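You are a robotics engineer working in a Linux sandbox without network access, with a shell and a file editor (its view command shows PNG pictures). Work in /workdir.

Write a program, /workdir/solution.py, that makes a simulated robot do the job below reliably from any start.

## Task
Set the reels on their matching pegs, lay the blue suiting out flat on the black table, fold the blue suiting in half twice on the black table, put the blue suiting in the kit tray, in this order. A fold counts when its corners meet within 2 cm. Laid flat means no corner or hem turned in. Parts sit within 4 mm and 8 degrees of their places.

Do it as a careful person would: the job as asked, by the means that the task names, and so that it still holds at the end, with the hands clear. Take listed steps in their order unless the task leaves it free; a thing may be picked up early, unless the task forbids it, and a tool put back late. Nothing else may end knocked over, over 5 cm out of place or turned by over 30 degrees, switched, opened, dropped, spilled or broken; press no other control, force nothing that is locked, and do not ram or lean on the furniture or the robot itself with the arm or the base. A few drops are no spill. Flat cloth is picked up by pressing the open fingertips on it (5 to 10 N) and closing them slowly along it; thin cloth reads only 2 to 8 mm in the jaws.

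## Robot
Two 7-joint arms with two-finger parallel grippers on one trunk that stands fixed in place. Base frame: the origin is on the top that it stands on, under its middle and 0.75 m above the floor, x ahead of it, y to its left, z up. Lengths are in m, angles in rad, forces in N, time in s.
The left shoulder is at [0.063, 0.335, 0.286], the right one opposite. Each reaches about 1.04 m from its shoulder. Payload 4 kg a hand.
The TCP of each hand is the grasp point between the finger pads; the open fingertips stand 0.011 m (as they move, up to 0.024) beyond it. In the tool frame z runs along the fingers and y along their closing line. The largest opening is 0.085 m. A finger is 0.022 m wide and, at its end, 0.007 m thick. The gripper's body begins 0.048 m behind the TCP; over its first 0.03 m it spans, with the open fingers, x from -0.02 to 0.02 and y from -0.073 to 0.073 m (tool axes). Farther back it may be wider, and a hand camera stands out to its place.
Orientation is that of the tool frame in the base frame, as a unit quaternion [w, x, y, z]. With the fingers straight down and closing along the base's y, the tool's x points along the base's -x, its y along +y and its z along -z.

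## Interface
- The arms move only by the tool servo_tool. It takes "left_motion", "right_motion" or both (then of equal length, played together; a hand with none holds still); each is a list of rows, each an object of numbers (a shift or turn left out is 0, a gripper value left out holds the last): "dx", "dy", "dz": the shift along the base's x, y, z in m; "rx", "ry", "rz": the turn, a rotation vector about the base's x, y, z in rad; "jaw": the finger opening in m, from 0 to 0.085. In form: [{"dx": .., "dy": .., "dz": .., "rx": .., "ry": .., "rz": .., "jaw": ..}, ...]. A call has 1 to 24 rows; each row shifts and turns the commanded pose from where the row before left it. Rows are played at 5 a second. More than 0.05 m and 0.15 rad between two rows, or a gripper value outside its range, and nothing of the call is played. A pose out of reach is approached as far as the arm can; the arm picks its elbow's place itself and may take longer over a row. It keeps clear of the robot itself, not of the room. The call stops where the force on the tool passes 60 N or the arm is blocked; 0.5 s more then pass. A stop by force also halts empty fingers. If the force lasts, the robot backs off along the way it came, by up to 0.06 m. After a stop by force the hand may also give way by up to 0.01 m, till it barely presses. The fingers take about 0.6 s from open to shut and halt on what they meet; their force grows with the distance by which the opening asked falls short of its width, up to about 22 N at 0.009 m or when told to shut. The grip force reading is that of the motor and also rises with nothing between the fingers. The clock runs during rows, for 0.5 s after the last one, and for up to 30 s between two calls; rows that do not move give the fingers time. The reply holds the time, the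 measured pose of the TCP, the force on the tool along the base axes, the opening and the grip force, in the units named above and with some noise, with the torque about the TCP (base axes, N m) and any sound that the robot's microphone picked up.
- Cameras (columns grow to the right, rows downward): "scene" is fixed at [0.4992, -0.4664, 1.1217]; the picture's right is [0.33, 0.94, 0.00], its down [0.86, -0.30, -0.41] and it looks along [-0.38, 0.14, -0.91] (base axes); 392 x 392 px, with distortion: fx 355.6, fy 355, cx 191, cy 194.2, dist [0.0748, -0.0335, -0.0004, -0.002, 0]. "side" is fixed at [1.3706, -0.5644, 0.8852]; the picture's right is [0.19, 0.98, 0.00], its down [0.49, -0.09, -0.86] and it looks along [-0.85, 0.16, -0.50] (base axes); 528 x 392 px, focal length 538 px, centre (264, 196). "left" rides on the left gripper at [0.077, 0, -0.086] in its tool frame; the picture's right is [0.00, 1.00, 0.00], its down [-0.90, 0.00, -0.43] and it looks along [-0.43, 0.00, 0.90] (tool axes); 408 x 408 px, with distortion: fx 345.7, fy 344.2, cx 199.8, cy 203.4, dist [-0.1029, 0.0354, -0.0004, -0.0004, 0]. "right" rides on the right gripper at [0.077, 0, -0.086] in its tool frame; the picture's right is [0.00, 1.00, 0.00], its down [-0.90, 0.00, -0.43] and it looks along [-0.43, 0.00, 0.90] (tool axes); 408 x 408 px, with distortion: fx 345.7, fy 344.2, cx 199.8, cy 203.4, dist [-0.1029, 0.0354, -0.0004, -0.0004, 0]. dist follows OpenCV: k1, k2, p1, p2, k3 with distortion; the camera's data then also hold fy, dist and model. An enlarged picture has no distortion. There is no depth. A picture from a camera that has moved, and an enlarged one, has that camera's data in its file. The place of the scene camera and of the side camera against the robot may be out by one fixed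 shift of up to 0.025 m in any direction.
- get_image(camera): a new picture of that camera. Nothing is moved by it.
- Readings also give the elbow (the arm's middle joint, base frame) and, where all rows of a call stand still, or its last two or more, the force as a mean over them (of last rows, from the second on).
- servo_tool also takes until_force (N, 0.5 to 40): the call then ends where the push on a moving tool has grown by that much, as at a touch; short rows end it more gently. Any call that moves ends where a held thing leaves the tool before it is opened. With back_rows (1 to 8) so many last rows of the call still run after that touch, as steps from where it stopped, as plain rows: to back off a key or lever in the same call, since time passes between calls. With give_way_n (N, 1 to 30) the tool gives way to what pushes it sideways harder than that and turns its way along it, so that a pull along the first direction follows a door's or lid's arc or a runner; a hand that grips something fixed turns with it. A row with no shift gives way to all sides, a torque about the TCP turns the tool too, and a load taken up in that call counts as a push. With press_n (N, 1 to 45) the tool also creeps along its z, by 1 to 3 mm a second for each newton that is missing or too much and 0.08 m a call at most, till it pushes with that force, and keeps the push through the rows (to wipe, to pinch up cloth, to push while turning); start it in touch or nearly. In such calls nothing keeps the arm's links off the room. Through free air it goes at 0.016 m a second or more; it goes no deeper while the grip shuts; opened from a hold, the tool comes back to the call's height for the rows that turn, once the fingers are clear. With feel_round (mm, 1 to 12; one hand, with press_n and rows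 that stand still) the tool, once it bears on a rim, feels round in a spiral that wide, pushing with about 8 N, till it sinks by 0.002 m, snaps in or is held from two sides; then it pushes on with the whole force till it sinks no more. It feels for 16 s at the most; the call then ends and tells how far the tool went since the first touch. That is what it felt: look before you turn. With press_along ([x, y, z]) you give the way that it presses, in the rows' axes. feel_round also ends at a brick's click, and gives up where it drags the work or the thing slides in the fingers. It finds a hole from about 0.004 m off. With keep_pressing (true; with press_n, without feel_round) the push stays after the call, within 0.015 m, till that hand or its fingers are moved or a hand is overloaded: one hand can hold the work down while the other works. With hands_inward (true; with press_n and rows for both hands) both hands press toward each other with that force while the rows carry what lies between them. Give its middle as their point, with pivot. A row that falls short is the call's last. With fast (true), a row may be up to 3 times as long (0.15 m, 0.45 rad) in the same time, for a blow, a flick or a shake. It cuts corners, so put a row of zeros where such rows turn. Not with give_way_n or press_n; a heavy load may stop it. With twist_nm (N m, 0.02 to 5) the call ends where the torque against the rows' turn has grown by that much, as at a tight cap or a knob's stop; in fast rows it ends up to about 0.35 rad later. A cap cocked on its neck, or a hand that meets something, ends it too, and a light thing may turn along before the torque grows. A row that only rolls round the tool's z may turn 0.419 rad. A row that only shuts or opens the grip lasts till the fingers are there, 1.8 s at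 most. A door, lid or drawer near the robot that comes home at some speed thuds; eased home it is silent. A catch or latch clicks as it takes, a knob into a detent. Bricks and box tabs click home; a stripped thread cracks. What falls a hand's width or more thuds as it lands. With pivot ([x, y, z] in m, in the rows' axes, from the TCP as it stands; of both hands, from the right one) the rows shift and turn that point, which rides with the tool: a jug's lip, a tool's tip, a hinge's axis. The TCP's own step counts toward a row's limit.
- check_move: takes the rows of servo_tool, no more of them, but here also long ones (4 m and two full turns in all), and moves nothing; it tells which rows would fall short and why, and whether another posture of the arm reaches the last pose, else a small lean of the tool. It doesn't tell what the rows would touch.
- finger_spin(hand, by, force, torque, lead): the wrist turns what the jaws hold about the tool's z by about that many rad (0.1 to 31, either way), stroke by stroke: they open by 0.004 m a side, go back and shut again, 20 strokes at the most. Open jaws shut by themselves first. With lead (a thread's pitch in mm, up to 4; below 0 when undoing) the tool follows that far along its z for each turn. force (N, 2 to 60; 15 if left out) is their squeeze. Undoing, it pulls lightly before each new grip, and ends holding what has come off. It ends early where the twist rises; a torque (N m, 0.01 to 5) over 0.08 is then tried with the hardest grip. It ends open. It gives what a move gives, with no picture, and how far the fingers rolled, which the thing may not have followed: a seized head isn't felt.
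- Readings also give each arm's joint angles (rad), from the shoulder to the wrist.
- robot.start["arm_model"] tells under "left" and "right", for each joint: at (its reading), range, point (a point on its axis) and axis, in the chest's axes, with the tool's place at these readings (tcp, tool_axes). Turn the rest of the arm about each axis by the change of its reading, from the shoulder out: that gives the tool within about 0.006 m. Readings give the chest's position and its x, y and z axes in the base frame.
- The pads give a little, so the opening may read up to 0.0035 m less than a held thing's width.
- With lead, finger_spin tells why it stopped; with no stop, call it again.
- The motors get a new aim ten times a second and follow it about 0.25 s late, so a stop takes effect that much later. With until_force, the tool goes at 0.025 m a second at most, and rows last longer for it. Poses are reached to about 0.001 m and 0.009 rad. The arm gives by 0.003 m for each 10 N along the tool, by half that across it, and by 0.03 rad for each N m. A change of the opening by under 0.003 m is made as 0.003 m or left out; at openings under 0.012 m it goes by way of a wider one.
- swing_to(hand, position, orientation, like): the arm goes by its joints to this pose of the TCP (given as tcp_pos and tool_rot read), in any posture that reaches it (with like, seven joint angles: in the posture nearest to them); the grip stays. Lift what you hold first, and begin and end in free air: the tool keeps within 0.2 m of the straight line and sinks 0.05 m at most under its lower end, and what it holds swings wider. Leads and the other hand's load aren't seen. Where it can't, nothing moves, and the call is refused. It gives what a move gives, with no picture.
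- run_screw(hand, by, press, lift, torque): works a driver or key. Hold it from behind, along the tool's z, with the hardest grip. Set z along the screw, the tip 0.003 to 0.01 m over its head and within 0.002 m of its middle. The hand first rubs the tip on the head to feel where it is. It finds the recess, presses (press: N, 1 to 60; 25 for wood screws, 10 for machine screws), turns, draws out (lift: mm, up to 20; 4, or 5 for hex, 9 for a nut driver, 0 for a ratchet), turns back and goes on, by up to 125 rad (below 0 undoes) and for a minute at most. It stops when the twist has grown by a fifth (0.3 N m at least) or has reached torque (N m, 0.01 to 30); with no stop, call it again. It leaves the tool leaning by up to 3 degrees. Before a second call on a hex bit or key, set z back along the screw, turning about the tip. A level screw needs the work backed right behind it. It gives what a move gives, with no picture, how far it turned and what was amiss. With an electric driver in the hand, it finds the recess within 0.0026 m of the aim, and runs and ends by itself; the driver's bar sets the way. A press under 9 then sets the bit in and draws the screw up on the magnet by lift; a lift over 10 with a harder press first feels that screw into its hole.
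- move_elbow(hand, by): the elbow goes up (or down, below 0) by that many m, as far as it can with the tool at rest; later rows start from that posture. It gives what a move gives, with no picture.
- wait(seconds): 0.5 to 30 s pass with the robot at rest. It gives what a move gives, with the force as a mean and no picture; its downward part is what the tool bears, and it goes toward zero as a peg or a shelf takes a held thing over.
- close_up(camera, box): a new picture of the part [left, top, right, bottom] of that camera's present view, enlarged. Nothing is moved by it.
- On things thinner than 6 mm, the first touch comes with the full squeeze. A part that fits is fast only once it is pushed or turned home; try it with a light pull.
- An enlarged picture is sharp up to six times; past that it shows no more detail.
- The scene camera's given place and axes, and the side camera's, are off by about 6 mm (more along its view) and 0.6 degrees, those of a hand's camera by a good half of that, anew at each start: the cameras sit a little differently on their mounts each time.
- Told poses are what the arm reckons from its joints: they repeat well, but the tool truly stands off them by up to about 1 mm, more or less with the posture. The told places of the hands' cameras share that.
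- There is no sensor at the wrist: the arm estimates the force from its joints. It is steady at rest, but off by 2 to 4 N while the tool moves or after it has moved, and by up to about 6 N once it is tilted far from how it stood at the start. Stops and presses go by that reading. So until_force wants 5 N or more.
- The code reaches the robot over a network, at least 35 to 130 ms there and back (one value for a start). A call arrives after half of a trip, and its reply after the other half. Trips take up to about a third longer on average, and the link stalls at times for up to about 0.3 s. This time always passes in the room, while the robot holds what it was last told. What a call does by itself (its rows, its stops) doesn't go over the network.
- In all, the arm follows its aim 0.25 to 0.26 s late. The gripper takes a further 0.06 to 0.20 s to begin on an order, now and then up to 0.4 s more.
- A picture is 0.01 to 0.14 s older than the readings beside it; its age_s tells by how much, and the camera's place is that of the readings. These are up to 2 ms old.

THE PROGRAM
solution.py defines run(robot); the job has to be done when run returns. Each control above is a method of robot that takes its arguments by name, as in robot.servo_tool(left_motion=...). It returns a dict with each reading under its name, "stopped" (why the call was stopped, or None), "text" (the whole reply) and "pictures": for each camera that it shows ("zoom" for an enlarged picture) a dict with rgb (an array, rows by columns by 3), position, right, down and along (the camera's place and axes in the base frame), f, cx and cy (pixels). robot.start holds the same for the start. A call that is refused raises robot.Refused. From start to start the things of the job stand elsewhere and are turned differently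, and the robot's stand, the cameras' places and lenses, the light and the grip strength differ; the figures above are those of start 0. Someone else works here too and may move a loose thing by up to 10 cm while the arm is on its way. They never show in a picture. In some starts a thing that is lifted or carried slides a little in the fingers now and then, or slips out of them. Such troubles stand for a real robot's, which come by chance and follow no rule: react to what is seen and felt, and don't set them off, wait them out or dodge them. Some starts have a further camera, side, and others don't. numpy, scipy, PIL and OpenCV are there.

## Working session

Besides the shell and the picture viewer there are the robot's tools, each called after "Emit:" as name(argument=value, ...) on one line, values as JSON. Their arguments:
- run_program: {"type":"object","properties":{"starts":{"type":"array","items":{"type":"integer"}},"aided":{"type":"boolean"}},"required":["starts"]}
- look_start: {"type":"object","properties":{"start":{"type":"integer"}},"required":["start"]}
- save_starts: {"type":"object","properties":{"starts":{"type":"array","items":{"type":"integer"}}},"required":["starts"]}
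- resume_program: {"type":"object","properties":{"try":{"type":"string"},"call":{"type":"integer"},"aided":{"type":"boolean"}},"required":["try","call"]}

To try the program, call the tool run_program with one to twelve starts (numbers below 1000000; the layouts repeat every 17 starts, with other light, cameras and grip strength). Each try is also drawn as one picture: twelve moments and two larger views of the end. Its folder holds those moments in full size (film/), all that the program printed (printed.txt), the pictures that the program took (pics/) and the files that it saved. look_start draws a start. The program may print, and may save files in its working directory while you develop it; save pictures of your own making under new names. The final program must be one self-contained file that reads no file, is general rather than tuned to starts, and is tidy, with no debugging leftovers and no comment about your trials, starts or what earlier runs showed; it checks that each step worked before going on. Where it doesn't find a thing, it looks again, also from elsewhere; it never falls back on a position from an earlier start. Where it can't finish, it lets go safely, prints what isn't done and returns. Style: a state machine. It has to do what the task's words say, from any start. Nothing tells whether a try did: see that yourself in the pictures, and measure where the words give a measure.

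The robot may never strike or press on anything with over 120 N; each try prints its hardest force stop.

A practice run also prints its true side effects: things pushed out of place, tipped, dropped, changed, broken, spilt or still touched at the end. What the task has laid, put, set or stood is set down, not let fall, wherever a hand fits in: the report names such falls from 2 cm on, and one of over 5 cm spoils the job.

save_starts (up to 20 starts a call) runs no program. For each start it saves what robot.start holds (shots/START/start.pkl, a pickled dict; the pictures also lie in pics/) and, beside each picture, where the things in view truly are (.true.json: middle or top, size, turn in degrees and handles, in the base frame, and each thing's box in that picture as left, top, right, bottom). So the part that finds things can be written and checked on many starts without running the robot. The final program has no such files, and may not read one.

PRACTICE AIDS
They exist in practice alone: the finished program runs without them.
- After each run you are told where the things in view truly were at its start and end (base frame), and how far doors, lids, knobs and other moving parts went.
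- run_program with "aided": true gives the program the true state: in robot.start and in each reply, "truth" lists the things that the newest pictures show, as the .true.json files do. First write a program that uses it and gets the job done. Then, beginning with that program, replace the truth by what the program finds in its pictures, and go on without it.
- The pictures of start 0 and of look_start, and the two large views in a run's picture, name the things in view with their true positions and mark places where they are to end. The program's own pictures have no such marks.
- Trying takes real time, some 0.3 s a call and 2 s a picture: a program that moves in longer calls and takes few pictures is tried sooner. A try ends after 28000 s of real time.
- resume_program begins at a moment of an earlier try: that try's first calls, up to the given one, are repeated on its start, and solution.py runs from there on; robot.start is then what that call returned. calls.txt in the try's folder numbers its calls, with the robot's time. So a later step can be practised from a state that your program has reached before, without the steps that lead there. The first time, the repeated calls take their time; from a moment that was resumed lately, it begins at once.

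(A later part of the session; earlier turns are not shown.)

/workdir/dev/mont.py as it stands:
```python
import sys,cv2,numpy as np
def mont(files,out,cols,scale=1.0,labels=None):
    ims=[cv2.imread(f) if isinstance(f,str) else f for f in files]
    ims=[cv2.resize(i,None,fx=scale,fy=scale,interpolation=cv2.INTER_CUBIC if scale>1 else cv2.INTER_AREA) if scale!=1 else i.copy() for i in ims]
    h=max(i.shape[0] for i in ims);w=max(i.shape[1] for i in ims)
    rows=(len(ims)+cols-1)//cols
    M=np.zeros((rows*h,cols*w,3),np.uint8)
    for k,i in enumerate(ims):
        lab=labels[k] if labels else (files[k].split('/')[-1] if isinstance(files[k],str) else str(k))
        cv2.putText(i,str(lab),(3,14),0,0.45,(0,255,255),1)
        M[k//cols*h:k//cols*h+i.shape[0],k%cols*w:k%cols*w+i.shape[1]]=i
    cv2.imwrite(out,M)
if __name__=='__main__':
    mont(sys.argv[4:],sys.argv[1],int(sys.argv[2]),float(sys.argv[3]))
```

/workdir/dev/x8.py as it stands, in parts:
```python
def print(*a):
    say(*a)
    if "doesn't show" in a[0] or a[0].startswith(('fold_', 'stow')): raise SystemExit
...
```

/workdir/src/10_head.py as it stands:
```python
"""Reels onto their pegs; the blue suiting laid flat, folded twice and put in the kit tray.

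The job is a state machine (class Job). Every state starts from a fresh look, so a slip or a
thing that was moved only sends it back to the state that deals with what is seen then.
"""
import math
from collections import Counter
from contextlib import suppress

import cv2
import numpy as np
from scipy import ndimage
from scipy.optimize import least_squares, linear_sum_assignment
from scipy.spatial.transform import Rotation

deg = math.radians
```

Emit:
run_program(starts=[301,302,303,304,305,306,307,308,309,310,311,312], aided=true)

```text
start 301: the program ran to its end; ended at 186 s after 77 calls; force stops 0; side effects: none; picture: runs/037_start301/film.png
truly, at the start (base frame, m): kit tray middle [0.235, -0.017, 0.02], turned -169.0 degrees; cream thread reel middle [0.173, 0.042, 0.031], turned -169.0 degrees; teal thread reel middle [0.277, 0.054, 0.031], turned -169.0 degrees; orange thread reel middle [0.28, -0.029, 0.031], turned -169.0 degrees; purple thread reel middle [0.182, -0.039, 0.031], turned -169.0 degrees; blue suiting middle [0.078, -0.797, 0.014], its own corners [[-0.003, -0.819, 0.0], [0.004, -0.716, 0.0], [0.021, -0.757, 0.008], [0.193, -0.855, 0.0]], 28% lying open; black table top [-0.057, -0.128, 0.0], turned 90.0 degrees; kit tray top [0.229, 0.013, 0.005], turned -169.0 degrees
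truly, at the end (base frame, m): kit tray middle [0.235, -0.017, 0.02], turned -169.0 degrees; cream thread reel middle [0.173, 0.042, 0.031], turned -169.0 degrees; teal thread reel middle [0.277, 0.054, 0.031], turned -169.0 degrees; orange thread reel middle [0.28, -0.029, 0.031], turned -169.0 degrees; purple thread reel middle [0.182, -0.039, 0.031], turned -169.0 degrees; blue suiting middle [0.287, -0.568, 0.005], its own corners [[0.393, -0.551, 0.0], [0.369, -0.503, 0.0], [0.352, -0.493, 0.0], [0.331, -0.49, 0.001]], 29% lying open; black table top [-0.057, -0.128, 0.0], turned 90.0 degrees; kit tray top [0.229, 0.013, 0.005], turned -169.0 degrees

start 302: the program ran to its end; ended at 271 s after 119 calls; force stops 0; side effects: none; picture: runs/037_start302/film.png
truly, at the start (base frame, m): kit tray middle [0.204, -0.096, 0.02], turned -172.0 degrees; cream thread reel middle [0.144, -0.034, 0.031], turned -172.0 degrees; teal thread reel middle [0.249, -0.027, 0.031], turned -172.0 degrees; orange thread reel middle [0.248, -0.11, 0.031], turned -172.0 degrees; purple thread reel middle [0.15, -0.116, 0.031], turned -172.0 degrees; blue suiting middle [0.029, -0.827, 0.015], its own corners [[-0.064, -0.821, 0.001], [0.007, -0.726, 0.0], [0.001, -0.757, 0.011], [0.103, -0.94, -0.003]], 28% lying open; black table top [-0.057, -0.129, 0.0], turned 90.0 degrees; kit tray top [0.2, -0.066, 0.005], turned -172.0 degrees
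truly, at the end (base frame, m): kit tray middle [0.204, -0.096, 0.02], turned -172.0 degrees; cream thread reel middle [0.144, -0.034, 0.031], turned -172.0 degrees; teal thread reel middle [0.249, -0.027, 0.031], turned -172.0 degrees; orange thread reel middle [0.248, -0.11, 0.031], turned -172.0 degrees; purple thread reel middle [0.15, -0.116, 0.031], turned -172.0 degrees; blue suiting middle [0.259, -0.579, 0.001], its own corners [[0.14, -0.433, 0.007], [0.191, -0.668, 0.0], [0.391, -0.726, -0.007], [0.401, -0.477, -0.025]], 79% lying open; black table top [-0.057, -0.129, 0.0], turned 90.0 degrees; kit tray top [0.2, -0.066, 0.005], turned -172.0 degrees

start 303: the program ran to its end; ended at 274 s after 120 calls; force stops 0; side effects: none; picture: runs/037_start303/film.png
truly, at the start (base frame, m): kit tray middle [0.193, -0.047, 0.02], turned 8.0 degrees; cream thread reel middle [0.252, -0.109, 0.031], turned 8.0 degrees; teal thread reel middle [0.147, -0.116, 0.031], turned 8.0 degrees; orange thread reel middle [0.149, -0.033, 0.031], turned 8.0 degrees; purple thread reel middle [0.247, -0.027, 0.031], turned 8.0 degrees; blue suiting middle [0.05, -0.819, 0.014], its own corners [[-0.032, -0.841, 0.003], [-0.03, -0.749, 0.012], [-0.005, -0.76, 0.01], [0.165, -0.864, 0.001]], 28% lying open; black table top [-0.057, -0.129, 0.0], turned 90.0 degrees; kit tray top [0.197, -0.077, 0.005], turned 8.0 degrees
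truly, at the end (base frame, m): kit tray middle [0.193, -0.047, 0.02], turned 8.0 degrees; cream thread reel middle [0.252, -0.109, 0.031], turned 8.0 degrees; teal thread reel middle [0.147, -0.116, 0.031], turned 8.0 degrees; orange thread reel middle [0.149, -0.033, 0.031], turned 8.0 degrees; purple thread reel middle [0.247, -0.027, 0.031], turned 8.0 degrees; blue suiting middle [0.284, -0.597, -0.004], its own corners [[0.394, -0.761, -0.028], [0.123, -0.723, 0.001], [0.167, -0.439, 0.014], [0.398, -0.484, -0.061]], 85% lying open; black table top [-0.057, -0.129, 0.0], turned 90.0 degrees; kit tray top [0.197, -0.077, 0.005], turned 8.0 degrees

start 304: the program ran to its end; ended at 337 s after 411 calls; force stops 1, the hardest at 60 N; side effects: none; picture: runs/037_start304/film.png
truly, at the start (base frame, m): kit tray middle [0.219, -0.066, 0.02], turned 11.0 degrees; cream thread reel middle [0.281, -0.125, 0.031], turned 11.0 degrees; teal thread reel middle [0.177, -0.137, 0.031], turned 11.0 degrees; orange thread reel middle [0.174, -0.054, 0.031], turned 11.0 degrees; purple thread reel middle [0.272, -0.043, 0.031], turned 11.0 degrees; blue suiting middle [0.103, -0.827, 0.013], its own corners [[0.011, -0.819, 0.0], [0.064, -0.729, 0.0], [0.069, -0.783, 0.008], [0.191, -0.947, -0.003]], 32% lying open; black table top [-0.057, -0.129, 0.0], turned 90.0 degrees; kit tray top [0.225, -0.096, 0.005], turned 11.0 degrees
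truly, at the end (base frame, m): kit tray middle [0.219, -0.066, 0.02], turned 11.0 degrees; cream thread reel middle [0.281, -0.125, 0.031], turned 11.0 degrees; teal thread reel middle [0.177, -0.137, 0.031], turned 11.0 degrees; orange thread reel middle [0.174, -0.054, 0.031], turned 11.0 degrees; purple thread reel middle [0.272, -0.043, 0.031], turned 11.0 degrees; blue suiting middle [0.285, -0.518, 0.004], its own corners [[0.176, -0.654, 0.0], [0.41, -0.594, -0.042], [0.276, -0.484, 0.005], [0.139, -0.49, 0.004]], 58% lying open; black table top [-0.057, -0.129, 0.0], turned 90.0 degrees; kit tray top [0.225, -0.096, 0.005], turned 11.0 degrees

start 305: the program ran to its end; ended at 142 s after 60 calls; force stops 0; side effects: none; picture: runs/037_start305/film.png
truly, at the start (base frame, m): kit tray middle [0.234, -0.107, 0.02], turned 1.0 degrees; cream thread reel middle [0.286, -0.176, 0.031], turned 1.0 degrees; teal thread reel middle [0.18, -0.17, 0.031], turned 1.0 degrees; orange thread reel middle [0.192, -0.088, 0.031], turned 1.0 degrees; purple thread reel middle [0.29, -0.094, 0.031], turned 1.0 degrees; blue suiting middle [0.037, -0.708, 0.012], its own corners [[-0.043, -0.736, 0.0], [-0.028, -0.631, 0.0], [0.005, -0.647, 0.034], [0.156, -0.796, 0.0]], 35% lying open; black table top [-0.057, -0.129, 0.0], turned 90.0 degrees; kit tray top [0.235, -0.137, 0.005], turned 1.0 degrees
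truly, at the end (base frame, m): kit tray middle [0.234, -0.107, 0.02], turned 1.0 degrees; cream thread reel middle [0.286, -0.176, 0.031], turned 1.0 degrees; teal thread reel middle [0.18, -0.17, 0.031], turned 1.0 degrees; orange thread reel middle [0.192, -0.088, 0.031], turned 1.0 degrees; purple thread reel middle [0.29, -0.094, 0.031], turned 1.0 degrees; blue suiting middle [0.288, -0.545, 0.004], its own corners [[0.303, -0.432, 0.0], [0.38, -0.485, 0.0], [0.349, -0.486, 0.0], [0.333, -0.48, 0.0]], 31% lying open; black table top [-0.057, -0.129, 0.0], turned 90.0 degrees; kit tray top [0.235, -0.137, 0.005], turned 1.0 degrees

start 306: the program ran to its end; ended at 143 s after 59 calls; force stops 0; side effects: none; picture: runs/037_start306/film.png
truly, at the start (base frame, m): kit tray middle [0.19, -0.056, 0.02], turned -4.0 degrees; cream thread reel middle [0.235, -0.129, 0.031], turned -4.0 degrees; teal thread reel middle [0.131, -0.114, 0.031], turned -4.0 degrees; orange thread reel middle [0.149, -0.033, 0.031], turned -4.0 degrees; purple thread reel middle [0.246, -0.048, 0.031], turned -4.0 degrees; blue suiting middle [0.043, -0.79, 0.013], its own corners [[-0.052, -0.8, 0.0], [-0.028, -0.708, 0.0], [0.006, -0.696, 0.003], [0.137, -0.892, 0.0]], 33% lying open; black table top [-0.057, -0.128, 0.0], turned 90.0 degrees; kit tray top [0.188, -0.087, 0.005], turned -4.0 degrees
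truly, at the end (base frame, m): kit tray middle [0.19, -0.056, 0.02], turned -4.0 degrees; cream thread reel middle [0.235, -0.129, 0.031], turned -4.0 degrees; teal thread reel middle [0.131, -0.114, 0.031], turned -4.0 degrees; orange thread reel middle [0.149, -0.033, 0.031], turned -4.0 degrees; purple thread reel middle [0.246, -0.048, 0.031], turned -4.0 degrees; blue suiting middle [0.286, -0.566, 0.004], its own corners [[0.365, -0.502, 0.0], [0.382, -0.554, 0.001], [0.357, -0.5, 0.001], [0.356, -0.499, 0.0]], 27% lying open; black table top [-0.057, -0.128, 0.0], turned 90.0 degrees; kit tray top [0.188, -0.087, 0.005], turned -4.0 degrees

start 307: the program ran to its end; ended at 86 s after 39 calls; force stops 0; side effects: suiting blue on the floor; picture: runs/037_start307/film.png
truly, at the start (base frame, m): kit tray middle [0.199, -0.074, 0.02], turned 3.0 degrees; cream thread reel middle [0.252, -0.142, 0.031], turned 3.0 degrees; teal thread reel middle [0.147, -0.139, 0.031], turned 3.0 degrees; orange thread reel middle [0.156, -0.056, 0.031], turned 3.0 degrees; purple thread reel middle [0.254, -0.06, 0.031], turned 3.0 degrees; blue suiting middle [0.022, -0.807, 0.014], its own corners [[-0.07, -0.821, 0.0], [-0.02, -0.708, 0.0], [-0.008, -0.748, 0.003], [0.1, -0.916, 0.0]], 28% lying open; black table top [-0.057, -0.128, 0.0], turned 90.0 degrees; kit tray top [0.2, -0.105, 0.005], turned 3.0 degrees
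truly, at the end (base frame, m): kit tray middle [0.199, -0.074, 0.02], turned 3.0 degrees; cream thread reel middle [0.252, -0.142, 0.031], turned 3.0 degrees; teal thread reel middle [0.147, -0.139, 0.031], turned 3.0 degrees; orange thread reel middle [0.156, -0.056, 0.031], turned 3.0 degrees; purple thread reel middle [0.254, -0.06, 0.031], turned 3.0 degrees; blue suiting middle [0.372, -0.63, -0.742], its own corners [[0.235, -0.696, -0.75], [0.349, -0.794, -0.737], [0.328, -0.504, -0.75], [0.358, -0.518, -0.75]], 43% lying open; black table top [-0.057, -0.128, 0.0], turned 90.0 degrees; kit tray top [0.2, -0.105, 0.005], turned 3.0 degrees

start 308: the program ran to its end; ended at 234 s after 100 calls; force stops 0; side effects: none; picture: runs/037_start308/film.png
truly, at the start (base frame, m): kit tray middle [0.221, -0.154, 0.02], turned 89.0 degrees; cream thread reel middle [0.292, -0.105, 0.031], turned 89.0 degrees; teal thread reel middle [0.283, -0.21, 0.031], turned 89.0 degrees; orange thread reel middle [0.201, -0.196, 0.031], turned 89.0 degrees; purple thread reel middle [0.21, -0.098, 0.031], turned 89.0 degrees; blue suiting middle [0.09, -0.758, 0.013], its own corners [[0.029, -0.821, 0.004], [0.01, -0.695, 0.014], [0.05, -0.722, 0.02], [0.215, -0.829, 0.0]], 32% lying open; black table top [-0.057, -0.128, 0.0], turned 90.0 degrees; kit tray top [0.252, -0.155, 0.005], turned 89.0 degrees
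truly, at the end (base frame, m): kit tray middle [0.221, -0.154, 0.02], turned 89.0 degrees; cream thread reel middle [0.292, -0.105, 0.031], turned 89.0 degrees; teal thread reel middle [0.283, -0.21, 0.031], turned 89.0 degrees; orange thread reel middle [0.201, -0.196, 0.031], turned 89.0 degrees; purple thread reel middle [0.21, -0.098, 0.031], turned 89.0 degrees; blue suiting middle [0.287, -0.544, 0.004], its own corners [[0.356, -0.469, 0.0], [0.348, -0.48, 0.005], [0.34, -0.459, 0.0], [0.358, -0.477, 0.0]], 26% lying open; black table top [-0.057, -0.128, 0.0], turned 90.0 degrees; kit tray top [0.252, -0.155, 0.005], turned 89.0 degrees

start 309: the program ran to its end; ended at 227 s after 97 calls; force stops 0; side effects: none; picture: runs/037_start309/film.png
truly, at the start (base frame, m): kit tray middle [0.226, -0.1, 0.02], turned 172.0 degrees; cream thread reel middle [0.186, -0.023, 0.031], turned 172.0 degrees; teal thread reel middle [0.289, -0.047, 0.031], turned 172.0 degrees; orange thread reel middle [0.264, -0.126, 0.031], turned 172.0 degrees; purple thread reel middle [0.169, -0.104, 0.031], turned 172.0 degrees; blue suiting middle [0.095, -0.826, 0.014], its own corners [[0.006, -0.848, 0.002], [0.021, -0.738, 0.0], [0.055, -0.762, 0.001], [0.211, -0.891, 0.0]], 29% lying open; black table top [-0.057, -0.129, 0.0], turned 90.0 degrees; kit tray top [0.23, -0.07, 0.005], turned 172.0 degrees
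truly, at the end (base frame, m): kit tray middle [0.226, -0.1, 0.02], turned 172.0 degrees; cream thread reel middle [0.186, -0.023, 0.031], turned 172.0 degrees; teal thread reel middle [0.289, -0.047, 0.031], turned 172.0 degrees; orange thread reel middle [0.264, -0.126, 0.031], turned 172.0 degrees; purple thread reel middle [0.169, -0.104, 0.031], turned 172.0 degrees; blue suiting middle [0.284, -0.564, 0.006], its own corners [[0.353, -0.485, 0.0], [0.357, -0.49, 0.0], [0.385, -0.552, 0.0], [0.367, -0.553, 0.0]], 26% lying open; black table top [-0.057, -0.129, 0.0], turned 90.0 degrees; kit tray top [0.23, -0.07, 0.005], turned 172.0 degrees

start 310: the program ran to its end; ended at 238 s after 102 calls; force stops 0; side effects: none; picture: runs/037_start310/film.png
truly, at the start (base frame, m): kit tray middle [0.22, -0.071, 0.02], turned -2.0 degrees; cream thread reel middle [0.268, -0.142, 0.031], turned -2.0 degrees; teal thread reel middle [0.163, -0.131, 0.031], turned -2.0 degrees; orange thread reel middle [0.179, -0.049, 0.031], turned -2.0 degrees; purple thread reel middle [0.276, -0.06, 0.031], turned -2.0 degrees; blue suiting middle [0.092, -0.765, 0.012], its own corners [[0.01, -0.77, 0.0], [0.044, -0.674, 0.0], [0.104, -0.668, 0.036], [0.184, -0.881, 0.0]], 37% lying open; black table top [-0.057, -0.128, 0.0], turned 90.0 degrees; kit tray top [0.219, -0.101, 0.005], turned -2.0 degrees
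truly, at the end (base frame, m): kit tray middle [0.22, -0.071, 0.02], turned -2.0 degrees; cream thread reel middle [0.268, -0.142, 0.031], turned -2.0 degrees; teal thread reel middle [0.163, -0.131, 0.031], turned -2.0 degrees; orange thread reel middle [0.179, -0.049, 0.031], turned -2.0 degrees; purple thread reel middle [0.276, -0.06, 0.031], turned -2.0 degrees; blue suiting middle [0.307, -0.614, -0.012], its own corners [[0.393, -0.774, -0.066], [0.158, -0.747, 0.0], [0.19, -0.451, 0.003], [0.402, -0.496, -0.084]], 77% lying open; black table top [-0.057, -0.128, 0.0], turned 90.0 degrees; kit tray top [0.219, -0.101, 0.005], turned -2.0 degrees

start 311: the program ran to its end; ended at 322 s after 137 calls; force stops 0; side effects: none; picture: runs/037_start311/film.png
truly, at the start (base frame, m): kit tray middle [0.237, -0.074, 0.02], turned 9.0 degrees; cream thread reel middle [0.297, -0.135, 0.031], turned 9.0 degrees; teal thread reel middle [0.193, -0.144, 0.031], turned 9.0 degrees; orange thread reel middle [0.192, -0.061, 0.031], turned 9.0 degrees; purple thread reel middle [0.29, -0.053, 0.031], turned 9.0 degrees; blue suiting middle [0.078, -0.795, 0.015], its own corners [[-0.015, -0.844, 0.019], [0.003, -0.724, 0.018], [0.042, -0.719, 0.0], [0.184, -0.871, 0.0]], 29% lying open; black table top [-0.057, -0.128, 0.0], turned 90.0 degrees; kit tray top [0.242, -0.104, 0.005], turned 9.0 degrees
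truly, at the end (base frame, m): kit tray middle [0.237, -0.074, 0.02], turned 9.0 degrees; cream thread reel middle [0.297, -0.135, 0.031], turned 9.0 degrees; teal thread reel middle [0.193, -0.144, 0.031], turned 9.0 degrees; orange thread reel middle [0.192, -0.061, 0.031], turned 9.0 degrees; purple thread reel middle [0.29, -0.053, 0.031], turned 9.0 degrees; blue suiting middle [0.288, -0.555, 0.005], its own corners [[0.357, -0.479, 0.003], [0.365, -0.488, 0.0], [0.366, -0.504, 0.002], [0.354, -0.504, 0.0]], 26% lying open; black table top [-0.057, -0.128, 0.0], turned 90.0 degrees; kit tray top [0.242, -0.104, 0.005], turned 9.0 degrees

start 312: the program ran to its end; ended at 307 s after 495 calls; force stops 0; side effects: none; picture: runs/037_start312/film.png
truly, at the start (base frame, m): kit tray middle [0.183, -0.093, 0.02], turned 179.0 degrees; cream thread reel middle [0.134, -0.022, 0.031], turned 179.0 degrees; teal thread reel middle [0.239, -0.032, 0.031], turned 179.0 degrees; orange thread reel middle [0.224, -0.114, 0.031], turned 179.0 degrees; purple thread reel middle [0.126, -0.104, 0.031], turned 179.0 degrees; blue suiting middle [0.063, -0.809, 0.013], its own corners [[-0.022, -0.846, 0.0], [0.011, -0.722, 0.0], [0.032, -0.721, 0.002], [0.159, -0.913, 0.0]], 33% lying open; black table top [-0.057, -0.229, 0.0], turned 90.0 degrees; kit tray top [0.183, -0.063, 0.005], turned 179.0 degrees
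truly, at the end (base frame, m): kit tray middle [0.183, -0.093, 0.02], turned 179.0 degrees; cream thread reel middle [0.134, -0.022, 0.031], turned 179.0 degrees; teal thread reel middle [0.239, -0.032, 0.031], turned 179.0 degrees; orange thread reel middle [0.224, -0.114, 0.031], turned 179.0 degrees; purple thread reel middle [0.126, -0.104, 0.031], turned 179.0 degrees; blue suiting middle [0.272, -0.539, 0.002], its own corners [[0.396, -0.671, -0.039], [0.128, -0.664, 0.0], [0.193, -0.481, 0.0], [0.323, -0.438, 0.0]], 69% lying open; black table top [-0.057, -0.229, 0.0], turned 90.0 degrees; kit tray top [0.183, -0.063, 0.005], turned 179.0 degrees; small card sheet middle [-0.106, -0.445, 0.0], its own corners [[0.026, -0.57, 0.0], [-0.034, -0.279, 0.0], [-0.24, -0.321, 0.001], [-0.18, -0.612, 0.0]], 100% lying open
```

```bash
cd /workdir; for f in runs/037_start*/log.txt; do echo "== $f"; grep -A30 -e FLAT $f | grep -v -e '^look' -e 'T strip' -e 'T packet' -e '^not' -e FLAT -e '^{' | sed 's/open.*top [0-9.]*//' | cut -c1-170; done; python dev/tc.py 13 0.55 037
```

```text
== runs/037_start301/log.txt
   T flat [[61, -761, 0], [353, -771, 0], [365, -484, 0], [76, -466, 1]]  seen-true [[-1, 1], [0, 0], [0, 5], [-3, 5]]
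fold1 87.6 0.0 31.0 [0.0017, 0.0017] 147.0
   T pinched [[98, -770, 0], [340, -762, 0], [331, -465, 0], [89, -473, 1]]  
   T hang [[361, -714, 79], [367, -692, 31], [373, -397, 47], [352, -425, 34]]  R [6, 22, -48] L [21, 28, 13]
   T laid [[308, -718, 0], [366, -692, 0], [347, -396, 0], [356, -425, 0]]  R [58, 26, 0] L [-9, 29, 0]
  strip [0.156, 0.298, 0.138, 0.305] [0.014, 0.022, 0.016] 0.505
fold2 [0.0029] 171.6
   T pinched [[298, -693, 0], [357, -664, 0], [353, -429, 0], [359, -454, 0]]  
   T hang [[361, -547, 10], [371, -500, 38], [341, -501, 45], [355, -491, 69]]  rel [[4, -37, -30], [14, 10, -2], [-16, 9, 4], [-2, 19, 28]] max 81
   T laid [[392, -550, 0], [366, -502, 0], [352, -493, 0], [331, -490, 1]]  rel [[32, -41, 0], [6, 7, 0], [-8, 16, 0], [-29, 19, 1]] max 85
  packet [0.165, 0.171, 0.142, 0.15] [0.017, 0.024, 0.018] 0.284
== runs/037_start302/log.txt
== runs/037_start303/log.txt
== runs/037_start304/log.txt
== runs/037_start305/log.txt
   T flat [[65, -754, 0], [354, -730, 0], [329, -443, 0], [36, -462, 1]]  seen-true [[4, 0], [-1, 2], [1, 0], [2, -3]]
fold1 95.3 -6.0 31.0 [0.002, 0.0017] 101.6
   T pinched [[82, -754, 0], [338, -734, 0], [309, -443, 0], [55, -459, 0]]  
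   T hang [[351, -692, 33], [367, -694, 33], [361, -404, 33], [351, -400, 32]]  R [16, -2, 0] L [10, -4, 1]
   T laid [[364, -692, 0], [365, -696, 1], [363, -401, 1], [364, -399, 0]]  R [1, -4, 1] L [-1, -2, 1]
  strip [0.147, 0.294, 0.144, 0.29] [0.004, 0.003, 0.001] 0.484
fold2 [0.0028] 127.6
   T pinched [[371, -678, 0], [393, -647, -4], [365, -429, 1], [365, -426, 0]]  
   T hang [[372, -499, 11], [418, -464, 89], [359, -489, 57], [371, -495, 40]]  R [46, 35, 78] L [-12, 6, 17]
   T laid [[380, -485, 0], [301, -433, 0], [333, -480, 0], [348, -486, 0]]  R [-79, 52, 0] L [-15, 6, 0]
  packet [0.152, 0.233, 0.198, 0.144] [0.083, 0.006, 0.057] 0.288
== runs/037_start306/log.txt
   T flat [[79, -755, 0], [367, -728, 0], [340, -443, 4], [48, -464, 0]]  seen-true [[1, 0], [-3, 1], [2, 0], [-3, 1]]
fold1 95.6 0.0 31.0 [0.002, 0.0017] 102.6
   T pinched [[113, -755, 0], [339, -741, 0], [324, -447, 4], [70, -464, 0]]  
   T hang [[317, -681, 59], [341, -700, 49], [354, -413, 36], [345, -407, 36]]  R [24, -19, -10] L [9, -6, 0]
   T laid [[342, -703, 0], [349, -706, 0], [365, -412, 4], [360, -407, 0]]  R [7, -3, 0] L [5, -5, 4]
  strip [0.136, 0.299, 0.148, 0.29] [0.011, 0.002, 0.01] 0.473
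fold2 [0.0024] 128.2
   T pinched [[324, -686, 0], [342, -678, 0], [362, -441, 4], [357, -436, 0]]  
   T hang [[366, -559, 22], [370, -510, 42], [363, -507, 44], [369, -506, 41]]  rel [[-1, -38, -15], [3, 10, 5], [-4, 14, 7], [2, 14, 4]] max 56
   T laid [[381, -554, 0], [361, -501, 1], [356, -500, 0], [357, -500, 1]]  rel [[17, -40, 0], [-3, 13, 0], [-8, 14, 0], [-7, 14, 0]] max 59
  packet [0.129, 0.167, 0.19, 0.147] [0.04, 0.003, 0.013] 0.263
== runs/037_start307/log.txt
== runs/037_start308/log.txt
   T flat [[75, -750, 10], [366, -759, 0], [372, -469, 0], [79, -458, 0]]  seen-true [[-1, -3], [-2, -2], [0, -5], [-1, -2]]
fold1 88.8 0.0 31.0 [0.0016, 0.002] 196.1
   T pinched [[94, -757, 9], [351, -761, 0], [357, -465, 0], [94, -463, 0]]  
   T hang [[368, -694, 39], [379, -693, 33], [383, -400, 35], [373, -411, 33]]  R [11, 1, -6] L [10, 11, 2]
   T laid [[368, -694, 0], [370, -693, 0], [368, -396, 1], [364, -399, 0]]  R [2, 1, 0] L [4, 3, 1]
  strip [0.145, 0.297, 0.148, 0.291] [0.006, 0.003, 0.002] 0.491
fold2 [0.0028] 220.1
   T pinched [[368, -672, 0], [371, -659, 1], [379, -431, 1], [375, -424, 0]]  
   T hang [[383, -492, 32], [385, -507, 43], [372, -483, 45], [377, -495, 32]]  rel [[4, 2, -6], [6, -13, 5], [-7, 11, 7], [-2, -1, -6]] max 27
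   T laid [[356, -470, 0], [348, -486, 5], [340, -459, 0], [358, -477, 0]]  rel [[6, 3, -1], [-2, -13, 4], [-10, 14, -1], [8, -4, -1]] max 28
  packet [0.149, 0.151, 0.16, 0.139] [0.015, 0.003, 0.014] 0.254
== runs/037_start309/log.txt
   T flat [[81, -760, 0], [374, -753, 0], [369, -465, 8], [79, -464, 1]]  seen-true [[0, -1], [-2, -4], [3, 2], [0, 2]]
fold1 90.2 0.0 31.0 [0.002, 0.002] 187.2
   T pinched [[99, -761, 0], [357, -759, 0], [357, -465, 8], [94, -464, 1]]  
   T hang [[336, -699, 39], [336, -701, 40], [360, -409, 33], [334, -404, 35]]  R [0, -2, 1] L [26, -5, -2]
   T laid [[361, -701, 0], [364, -699, 0], [362, -405, 9], [365, -403, 0]]  R [3, 2, 0] L [-3, -2, 9]
  strip [0.145, 0.297, 0.148, 0.295] [0.005, 0.003, 0.007] 0.498
fold2 [0.0032] 212.6
   T pinched [[365, -671, 0], [368, -668, 0], [344, -423, 9], [346, -410, 0]]  
   T hang [[364, -495, 40], [373, -488, 46], [322, -560, 31], [349, -547, 9]]  rel [[12, 28, 8], [21, 34, 14], [-30, -38, 0], [-3, -24, -22]] max 89
   T laid [[356, -490, 0], [352, -484, 0], [368, -552, 0], [385, -551, 0]]  rel [[-9, 29, 0], [-13, 35, 0], [3, -33, 0], [20, -32, 0]] max 74
  packet [0.129, 0.171, 0.189, 0.146] [0.058, 0.016, 0.046] 0.252
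== runs/037_start310/log.txt
== runs/037_start311/log.txt
   T flat [[58, -756, 1], [350, -761, 5], [359, -476, 8], [67, -462, 4]]  seen-true [[3, 0], [-5, -2], [-2, 0], [0, 0]]
fold1 88.1 0.0 31.0 [0.0017, 0.0017] 283.3
   T pinched [[78, -759, 1], [319, -772, 5], [343, -480, 8], [84, -464, 4]]  
   T hang [[345, -691, 35], [355, -695, 44], [373, -405, 42], [343, -396, 40]]  R [10, -4, 9] L [30, -9, 2]
   T laid [[362, -691, 0], [355, -697, 7], [359, -404, 8], [353, -394, 0]]  R [-7, -6, 7] L [6, -10, 8]
  strip [0.133, 0.305, 0.134, 0.286] [0.012, 0.015, 0.005] 0.458
fold2 [0.0024] 308.0
   T pinched [[366, -676, 0], [361, -679, 7], [363, -429, 8], [358, -417, 0]]  
   T hang [[372, -497, 30], [392, -500, 39], [338, -504, 43], [369, -505, 31]]  rel [[4, 4, -6], [24, 2, 3], [-30, -2, 7], [1, -4, -5]] max 54
   T laid [[364, -488, 0], [357, -479, 2], [354, -504, 0], [366, -504, 2]]  rel [[4, 6, -1], [-3, 15, 1], [-6, -10, -1], [6, -10, 1]] max 26
  packet [0.152, 0.142, 0.146, 0.144] [0.005, 0.004, 0.001] 0.245
== runs/037_start312/log.txt
```

View /workdir/view/a.png

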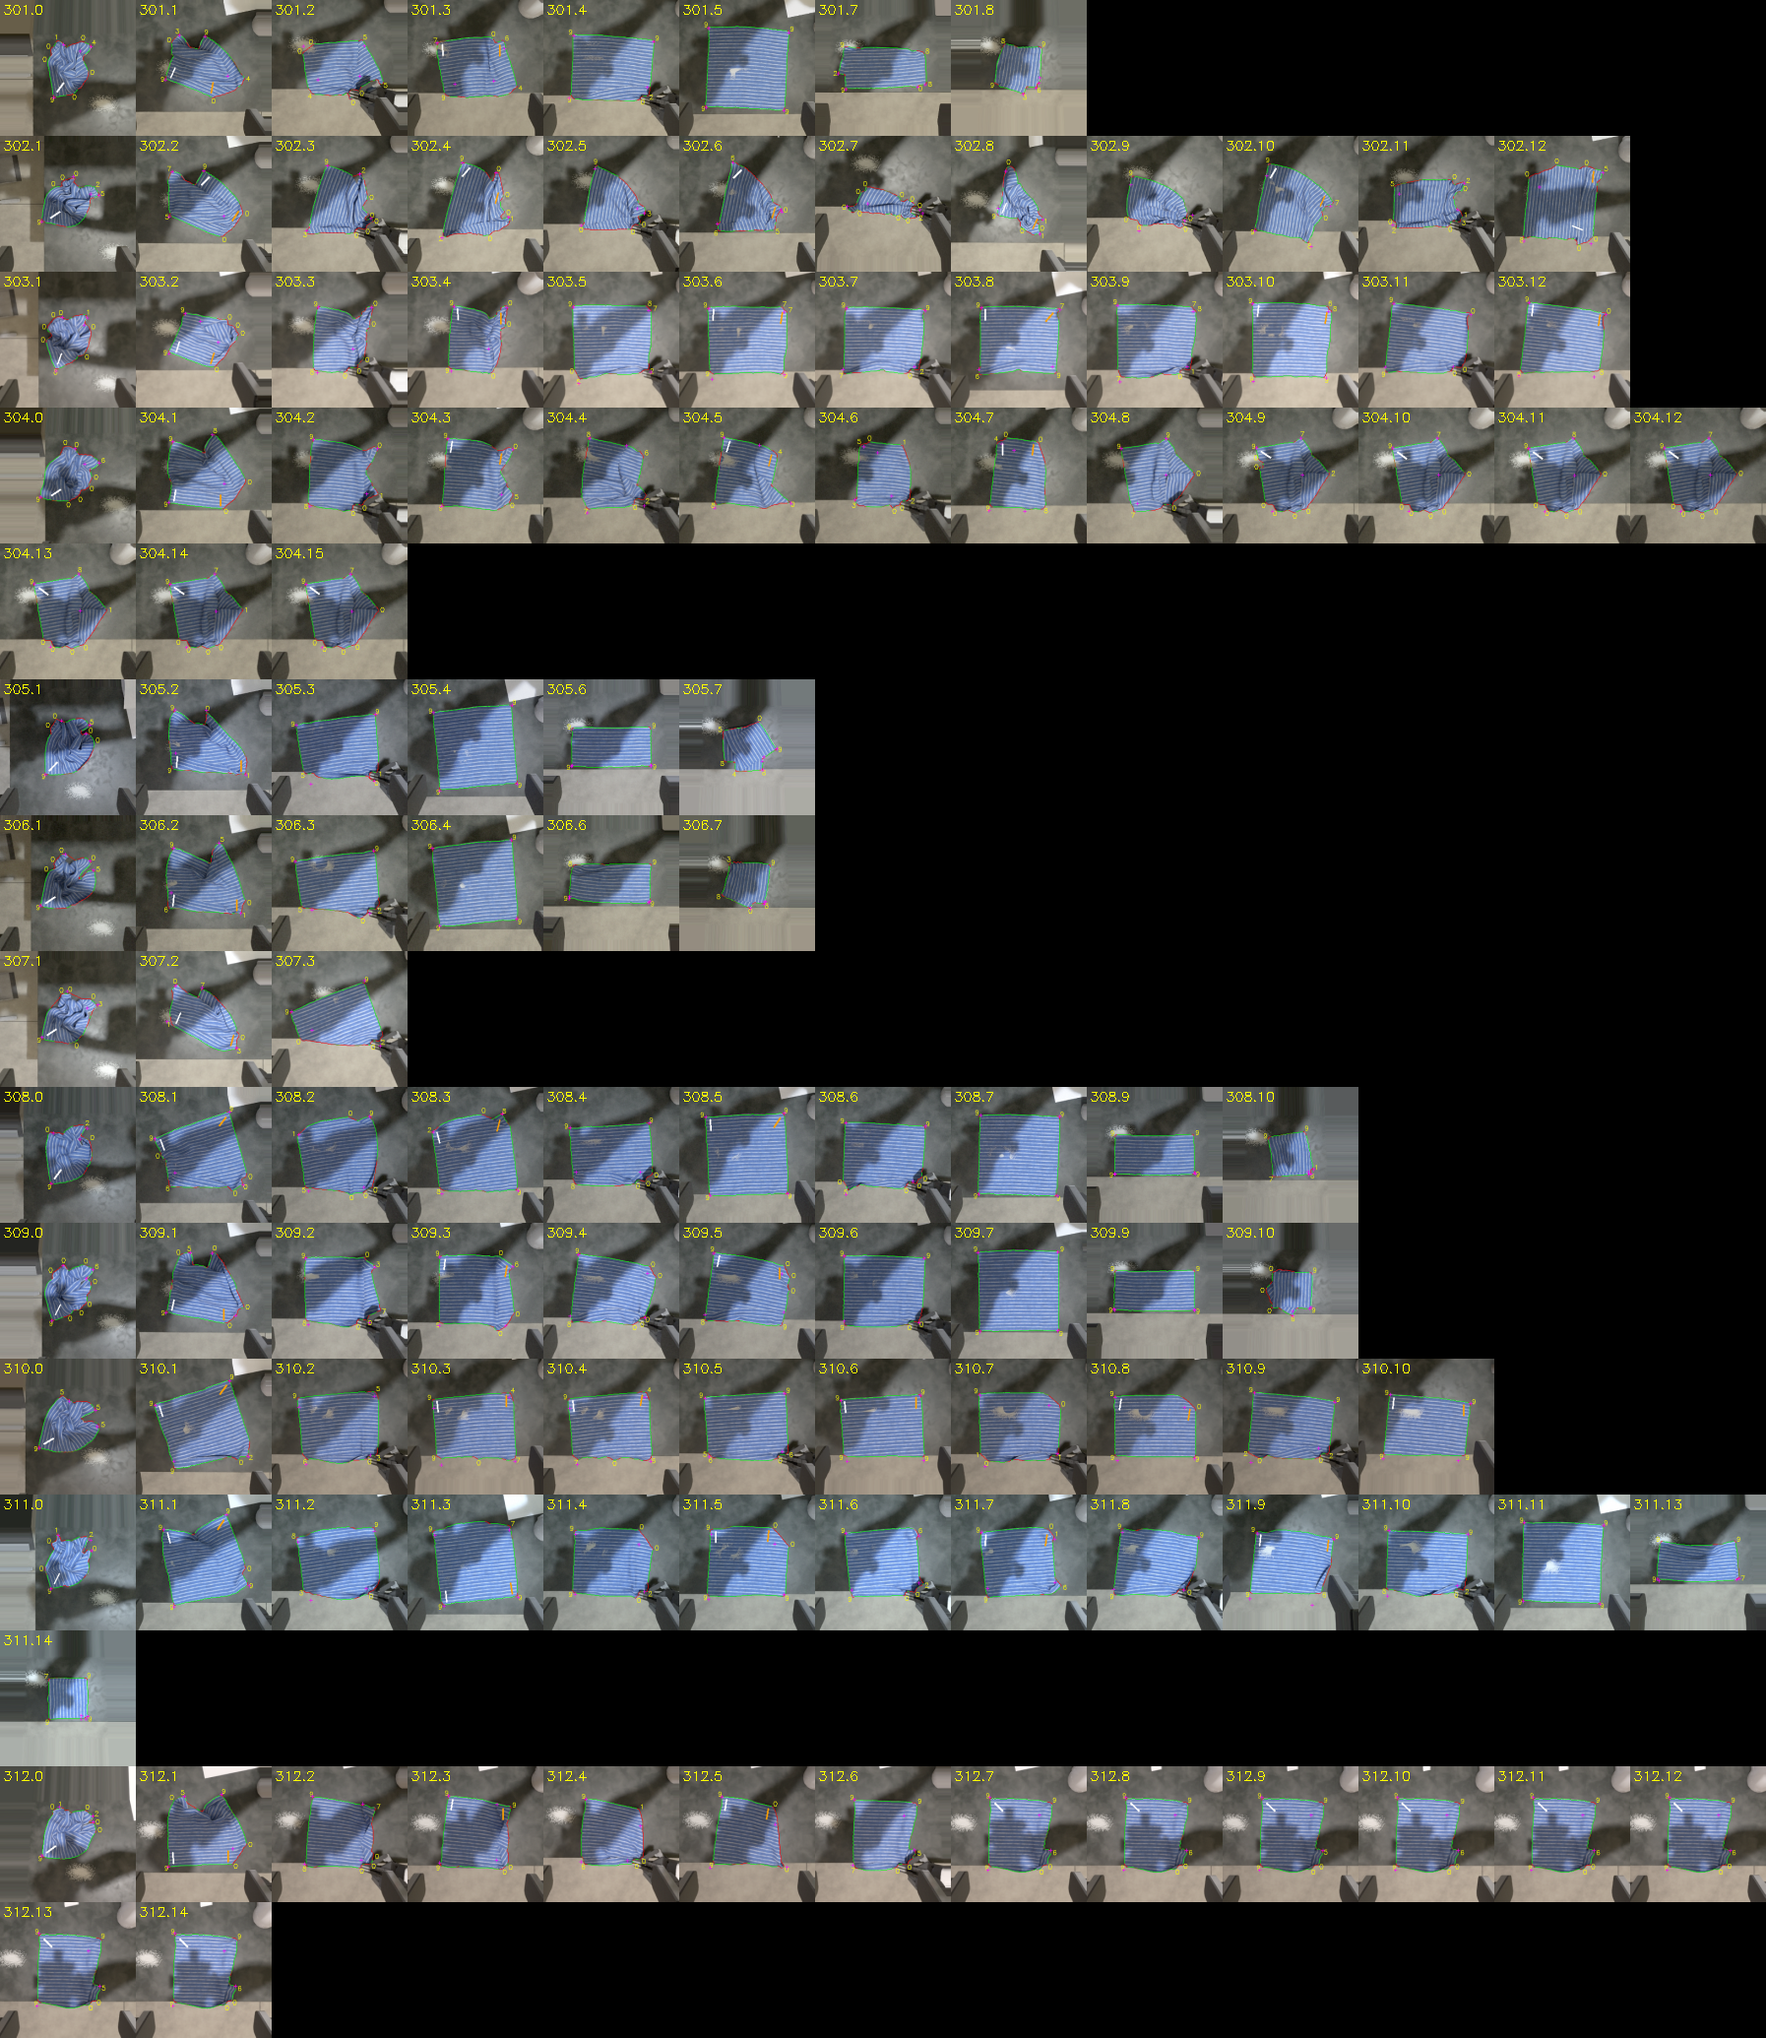

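```bash
cd /workdir
for s in 307 304 312; do echo == $s; grep -v quad runs/037_start$s/log.txt | cut -c1-150 | tail -n 16 | head -n $([ $s = 307 ] && echo 16 || echo 0); done; grep -v quad runs/037_start304/log.txt | cut -c1-200 | sed -n 17,32p;  grep -v quad runs/037_start312/log.txt | cut -c1-200 | sed -n 12,24p; grep -c elbow runs/037_start*/log.txt | tr '\n' ' '; grep -h elbow runs/037_start*/log.txt | tr '\n' ' ' | cut -c1-900; for s in 305 308 309; do grep -n close_up runs/037_start$s/calls.txt | tail -2; done
```

```text
== 307
look 1 open 0.28 top 0.052 [[-70, -821, 0], [-20, -708, 0], [-8, -748, 3], [100, -916, 0]]
  pull [0.002]
look 2 open 0.46 top 0.034 [[243, -698, 0], [111, -665, 0], [117, -568, 14], [340, -439, 0]]
  pair score 0.381 hem 0.91 [0.3, 0.2] False best 0.381 left [0.312, -0.457] [74.0, 30.0]
  spread [0.0016, 0.0059] span 0.24 False t 50.4
look 3 open 0.67 top 0.016 [[352, -722, 0], [282, -799, 13], [168, -528, 0], [410, -470, -11]]
  back False [-0.065, 0.0]
judge_spread: the suiting doesn't show
{'judge_spread': 3, 'pull_open': 1, 'spread': 1, 'draw_back': 1} 86.3
== 304
== 312
look 6 open 0.49 top 0.024 [[379, -670, 2], [184, -636, 0], [205, -587, 0], [366, -535, 6]]
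  back False [-0.055, 0.0]
  elbow right -0.084 -> -0.06
look 7 open 0.56 top 0.019 [[398, -680, -31], [152, -631, 0], [176, -588, 0], [400, -547, -58]]
  pair score 0.201 hem 0.7 [0.0, 0.4] False best 0.201 left [0.174, -0.517] [82.0, 30.0]
  spread [0.0017, 0.002] span 0.105 False t 191.3
look 8 open 0.57 top 0.03 [[178, -655, 0], [382, -595, 1], [276, -488, 10], [142, -489, 4]]
  back False [-0.031, 0.0]
  elbow right 0.13 -> 0.087
look 9 open 0.58 top 0.029 [[176, -654, 0], [410, -594, -42], [276, -484, 5], [139, -490, 4]]
pull_open: the right hand fell short of its pose
  elbow right 0.221 -> 0.088
look 10 open 0.58 top 0.029 [[176, -654, 0], [410, -594, -42], [276, -484, 5], [139, -490, 4]]
pull_open: the right hand fell short of its pose
  elbow right 0.221 -> 0.089
look 11 open 0.58 top 0.029 [[176, -654, 0], [410, -594, -42], [276, -484, 5], [139, -490, 4]]
  back False [-0.05, 0.0]
look 5 open 0.67 top 0.016 [[134, -676, 4], [397, -719, -37], [394, -435, -70], [237, -478, 0]]
  pair score 0.323 hem 0.93 [0.0, 1.0] False best 0.323 left [0.197, -0.508] [82.0, 30.0]
  spread [0.002, 0.0015] span 0.16 False t 140.0
look 6 open 0.64 top 0.021 [[385, -668, 3], [144, -663, 0], [204, -478, 0], [330, -441, 11]]
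  back False [-0.035, 0.0]
  elbow right 0.155 -> 0.125
look 7 open 0.69 top 0.023 [[396, -671, -39], [128, -664, 0], [193, -481, 0], [323, -438, 0]]
pull_open: the right hand fell short of its pose
  elbow right 0.216 -> 0.131
look 8 open 0.69 top 0.023 [[396, -671, -39], [128, -664, 0], [193, -481, 0], [323, -438, 0]]
pull_open: the right hand fell short of its pose
  elbow right 0.216 -> 0.131
runs/037_start301/log.txt:0 runs/037_start302/log.txt:1 runs/037_start303/log.txt:1 runs/037_start304/log.txt:9 runs/037_start305/log.txt:1 runs/037_start306/log.txt:0 runs/037_start307/log.txt:0 runs/037_start308/log.txt:0 runs/037_start309/log.txt:1 runs/037_start310/log.txt:2 runs/037_start311/log.txt:2 runs/037_start312/log.txt:8   elbow right 0.147 -> 0.137   elbow right -0.085 -> -0.062   elbow right 0.081 -> 0.058   elbow right -0.084 -> -0.06   elbow right 0.13 -> 0.087   elbow right 0.221 -> 0.088   elbow right 0.221 -> 0.089   elbow right 0.221 -> 0.09   elbow right 0.222 -> 0.081   elbow right 0.221 -> 0.083   elbow right 0.221 -> 0.1   elbow right 0.088 -> 0.011   elbow right 0.104 -> 0.059   elbow right -0.082 -> -0.06   elbow right -0.08 -> -0.059   elbow right -0.081 -> -0.062   elbow right -0.08 -> -0.06   elbow right 0.155 -> 0.125   elbow right 0.216 -> 0.131   elbow right 0.216 -> 0.131   elbow right 0.215 -> 0.129   elbow right 0.215 -> 0.119   elbow right 0.216 -> 0.13   elbow right 0.213 -> 0.116   elbow right 0.214 -> 0.127 
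51:51 118.8 s close_up
60:60 141.9 s close_up
91:91 211.3 s close_up
100:100 233.9 s close_up
88:88 203.7 s close_up
97:97 226.8 s close_up
```

View /workdir/runs/037_start312/film.png

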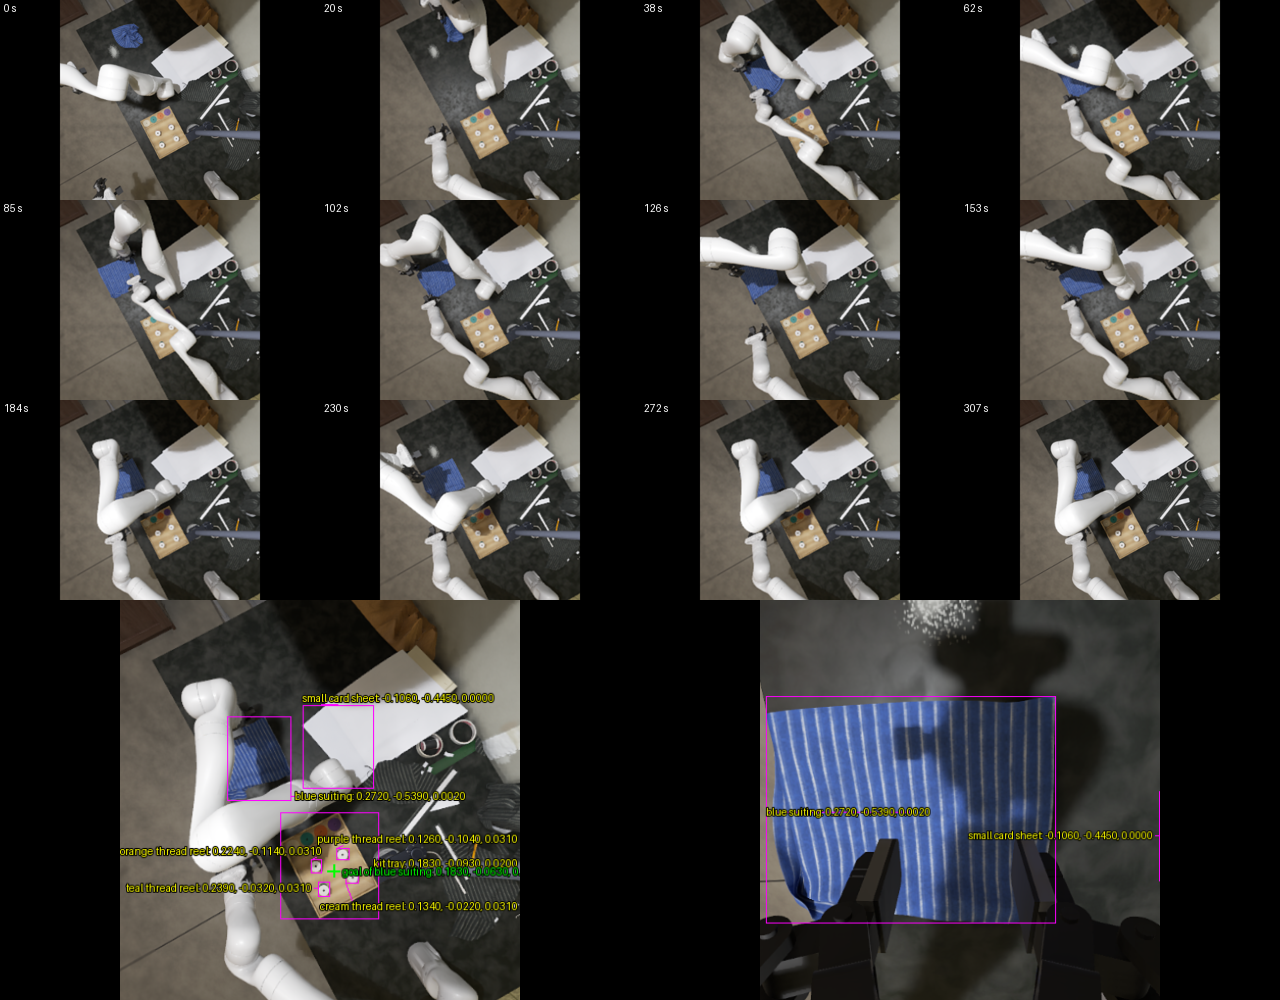

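```bash
cd /workdir && python - <<'E'
import pickle,numpy as np
for s in (0,1,6):
    S=pickle.load(open(f'shots/{s}/start.pkl','rb'))
    for h in ('left','right'):
        m=S['arm_model'][h]
        if s==0: print({k:np.round(v,2).tolist() for k,v in m.items() if k in('range','axis')})
        print(s,h,np.round(m['at'],2),np.round(S[h+'_tcp_pos'],2),S[h+'_tool_rot'])
E
grep -h -i -B1 -A3 swing dev/e*.py dev/lib0.py | head -20
```

```text
{'range': [[-3.05, 3.05], [-2.2, 2.2], [-3.05, 3.05], [0.03, 2.53], [-3.05, 3.05], [-2.04, 2.04], [-3.05, 3.05]], 'axis': [[0.0, 0.0, -1.0], [0.5, 0.87, 0.0], [0.58, -0.33, 0.74], [0.63, 0.76, -0.15], [0.77, -0.64, -0.04], [0.64, 0.77, -0.0], [0.0, -0.0, -1.0]]}
0 left [ 0.52  0.73 -0.22  0.89  0.15  1.53  2.45] [ 0.54 -0.01  0.28] [0.0, 0.0, 1.0, -0.001]
{'range': [[-3.05, 3.05], [-2.2, 2.2], [-3.05, 3.05], [0.03, 2.53], [-3.05, 3.05], [-2.04, 2.04], [-3.05, 3.05]], 'axis': [[0.0, 0.0, 1.0], [0.57, 0.82, 0.0], [-0.3, 0.21, -0.93], [0.69, 0.72, -0.06], [-0.69, 0.68, 0.24], [0.7, 0.71, -0.0], [-0.0, 0.0, 1.0]]}
0 right [-0.61  0.38  0.17  1.44 -0.06  1.33 -2.37] [ 0.41 -0.63  0.29] [0.0, 0.0, 1.0, 0.0]
1 left [ 0.61  0.84 -0.27  0.63  0.2   1.68  2.37] [ 0.54 -0.07  0.29] [0.0, 0.0, 1.0, 0.0]
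1 right [-0.1   0.41  0.66  1.38 -0.25  1.43 -2.38] [ 0.46 -0.56  0.31] [0.001, 0.0, 1.0, 0.0]
6 left [ 0.62  0.73  0.    0.73 -0.    1.67  2.52] [ 0.54 -0.02  0.32] [0.001, 0.0, 1.0, 0.0]
6 right [-0.36  0.33  0.36  1.57 -0.12  1.26 -2.4 ] [ 0.41 -0.58  0.28] [0.0, 0.0, 1.0, 0.0]
```

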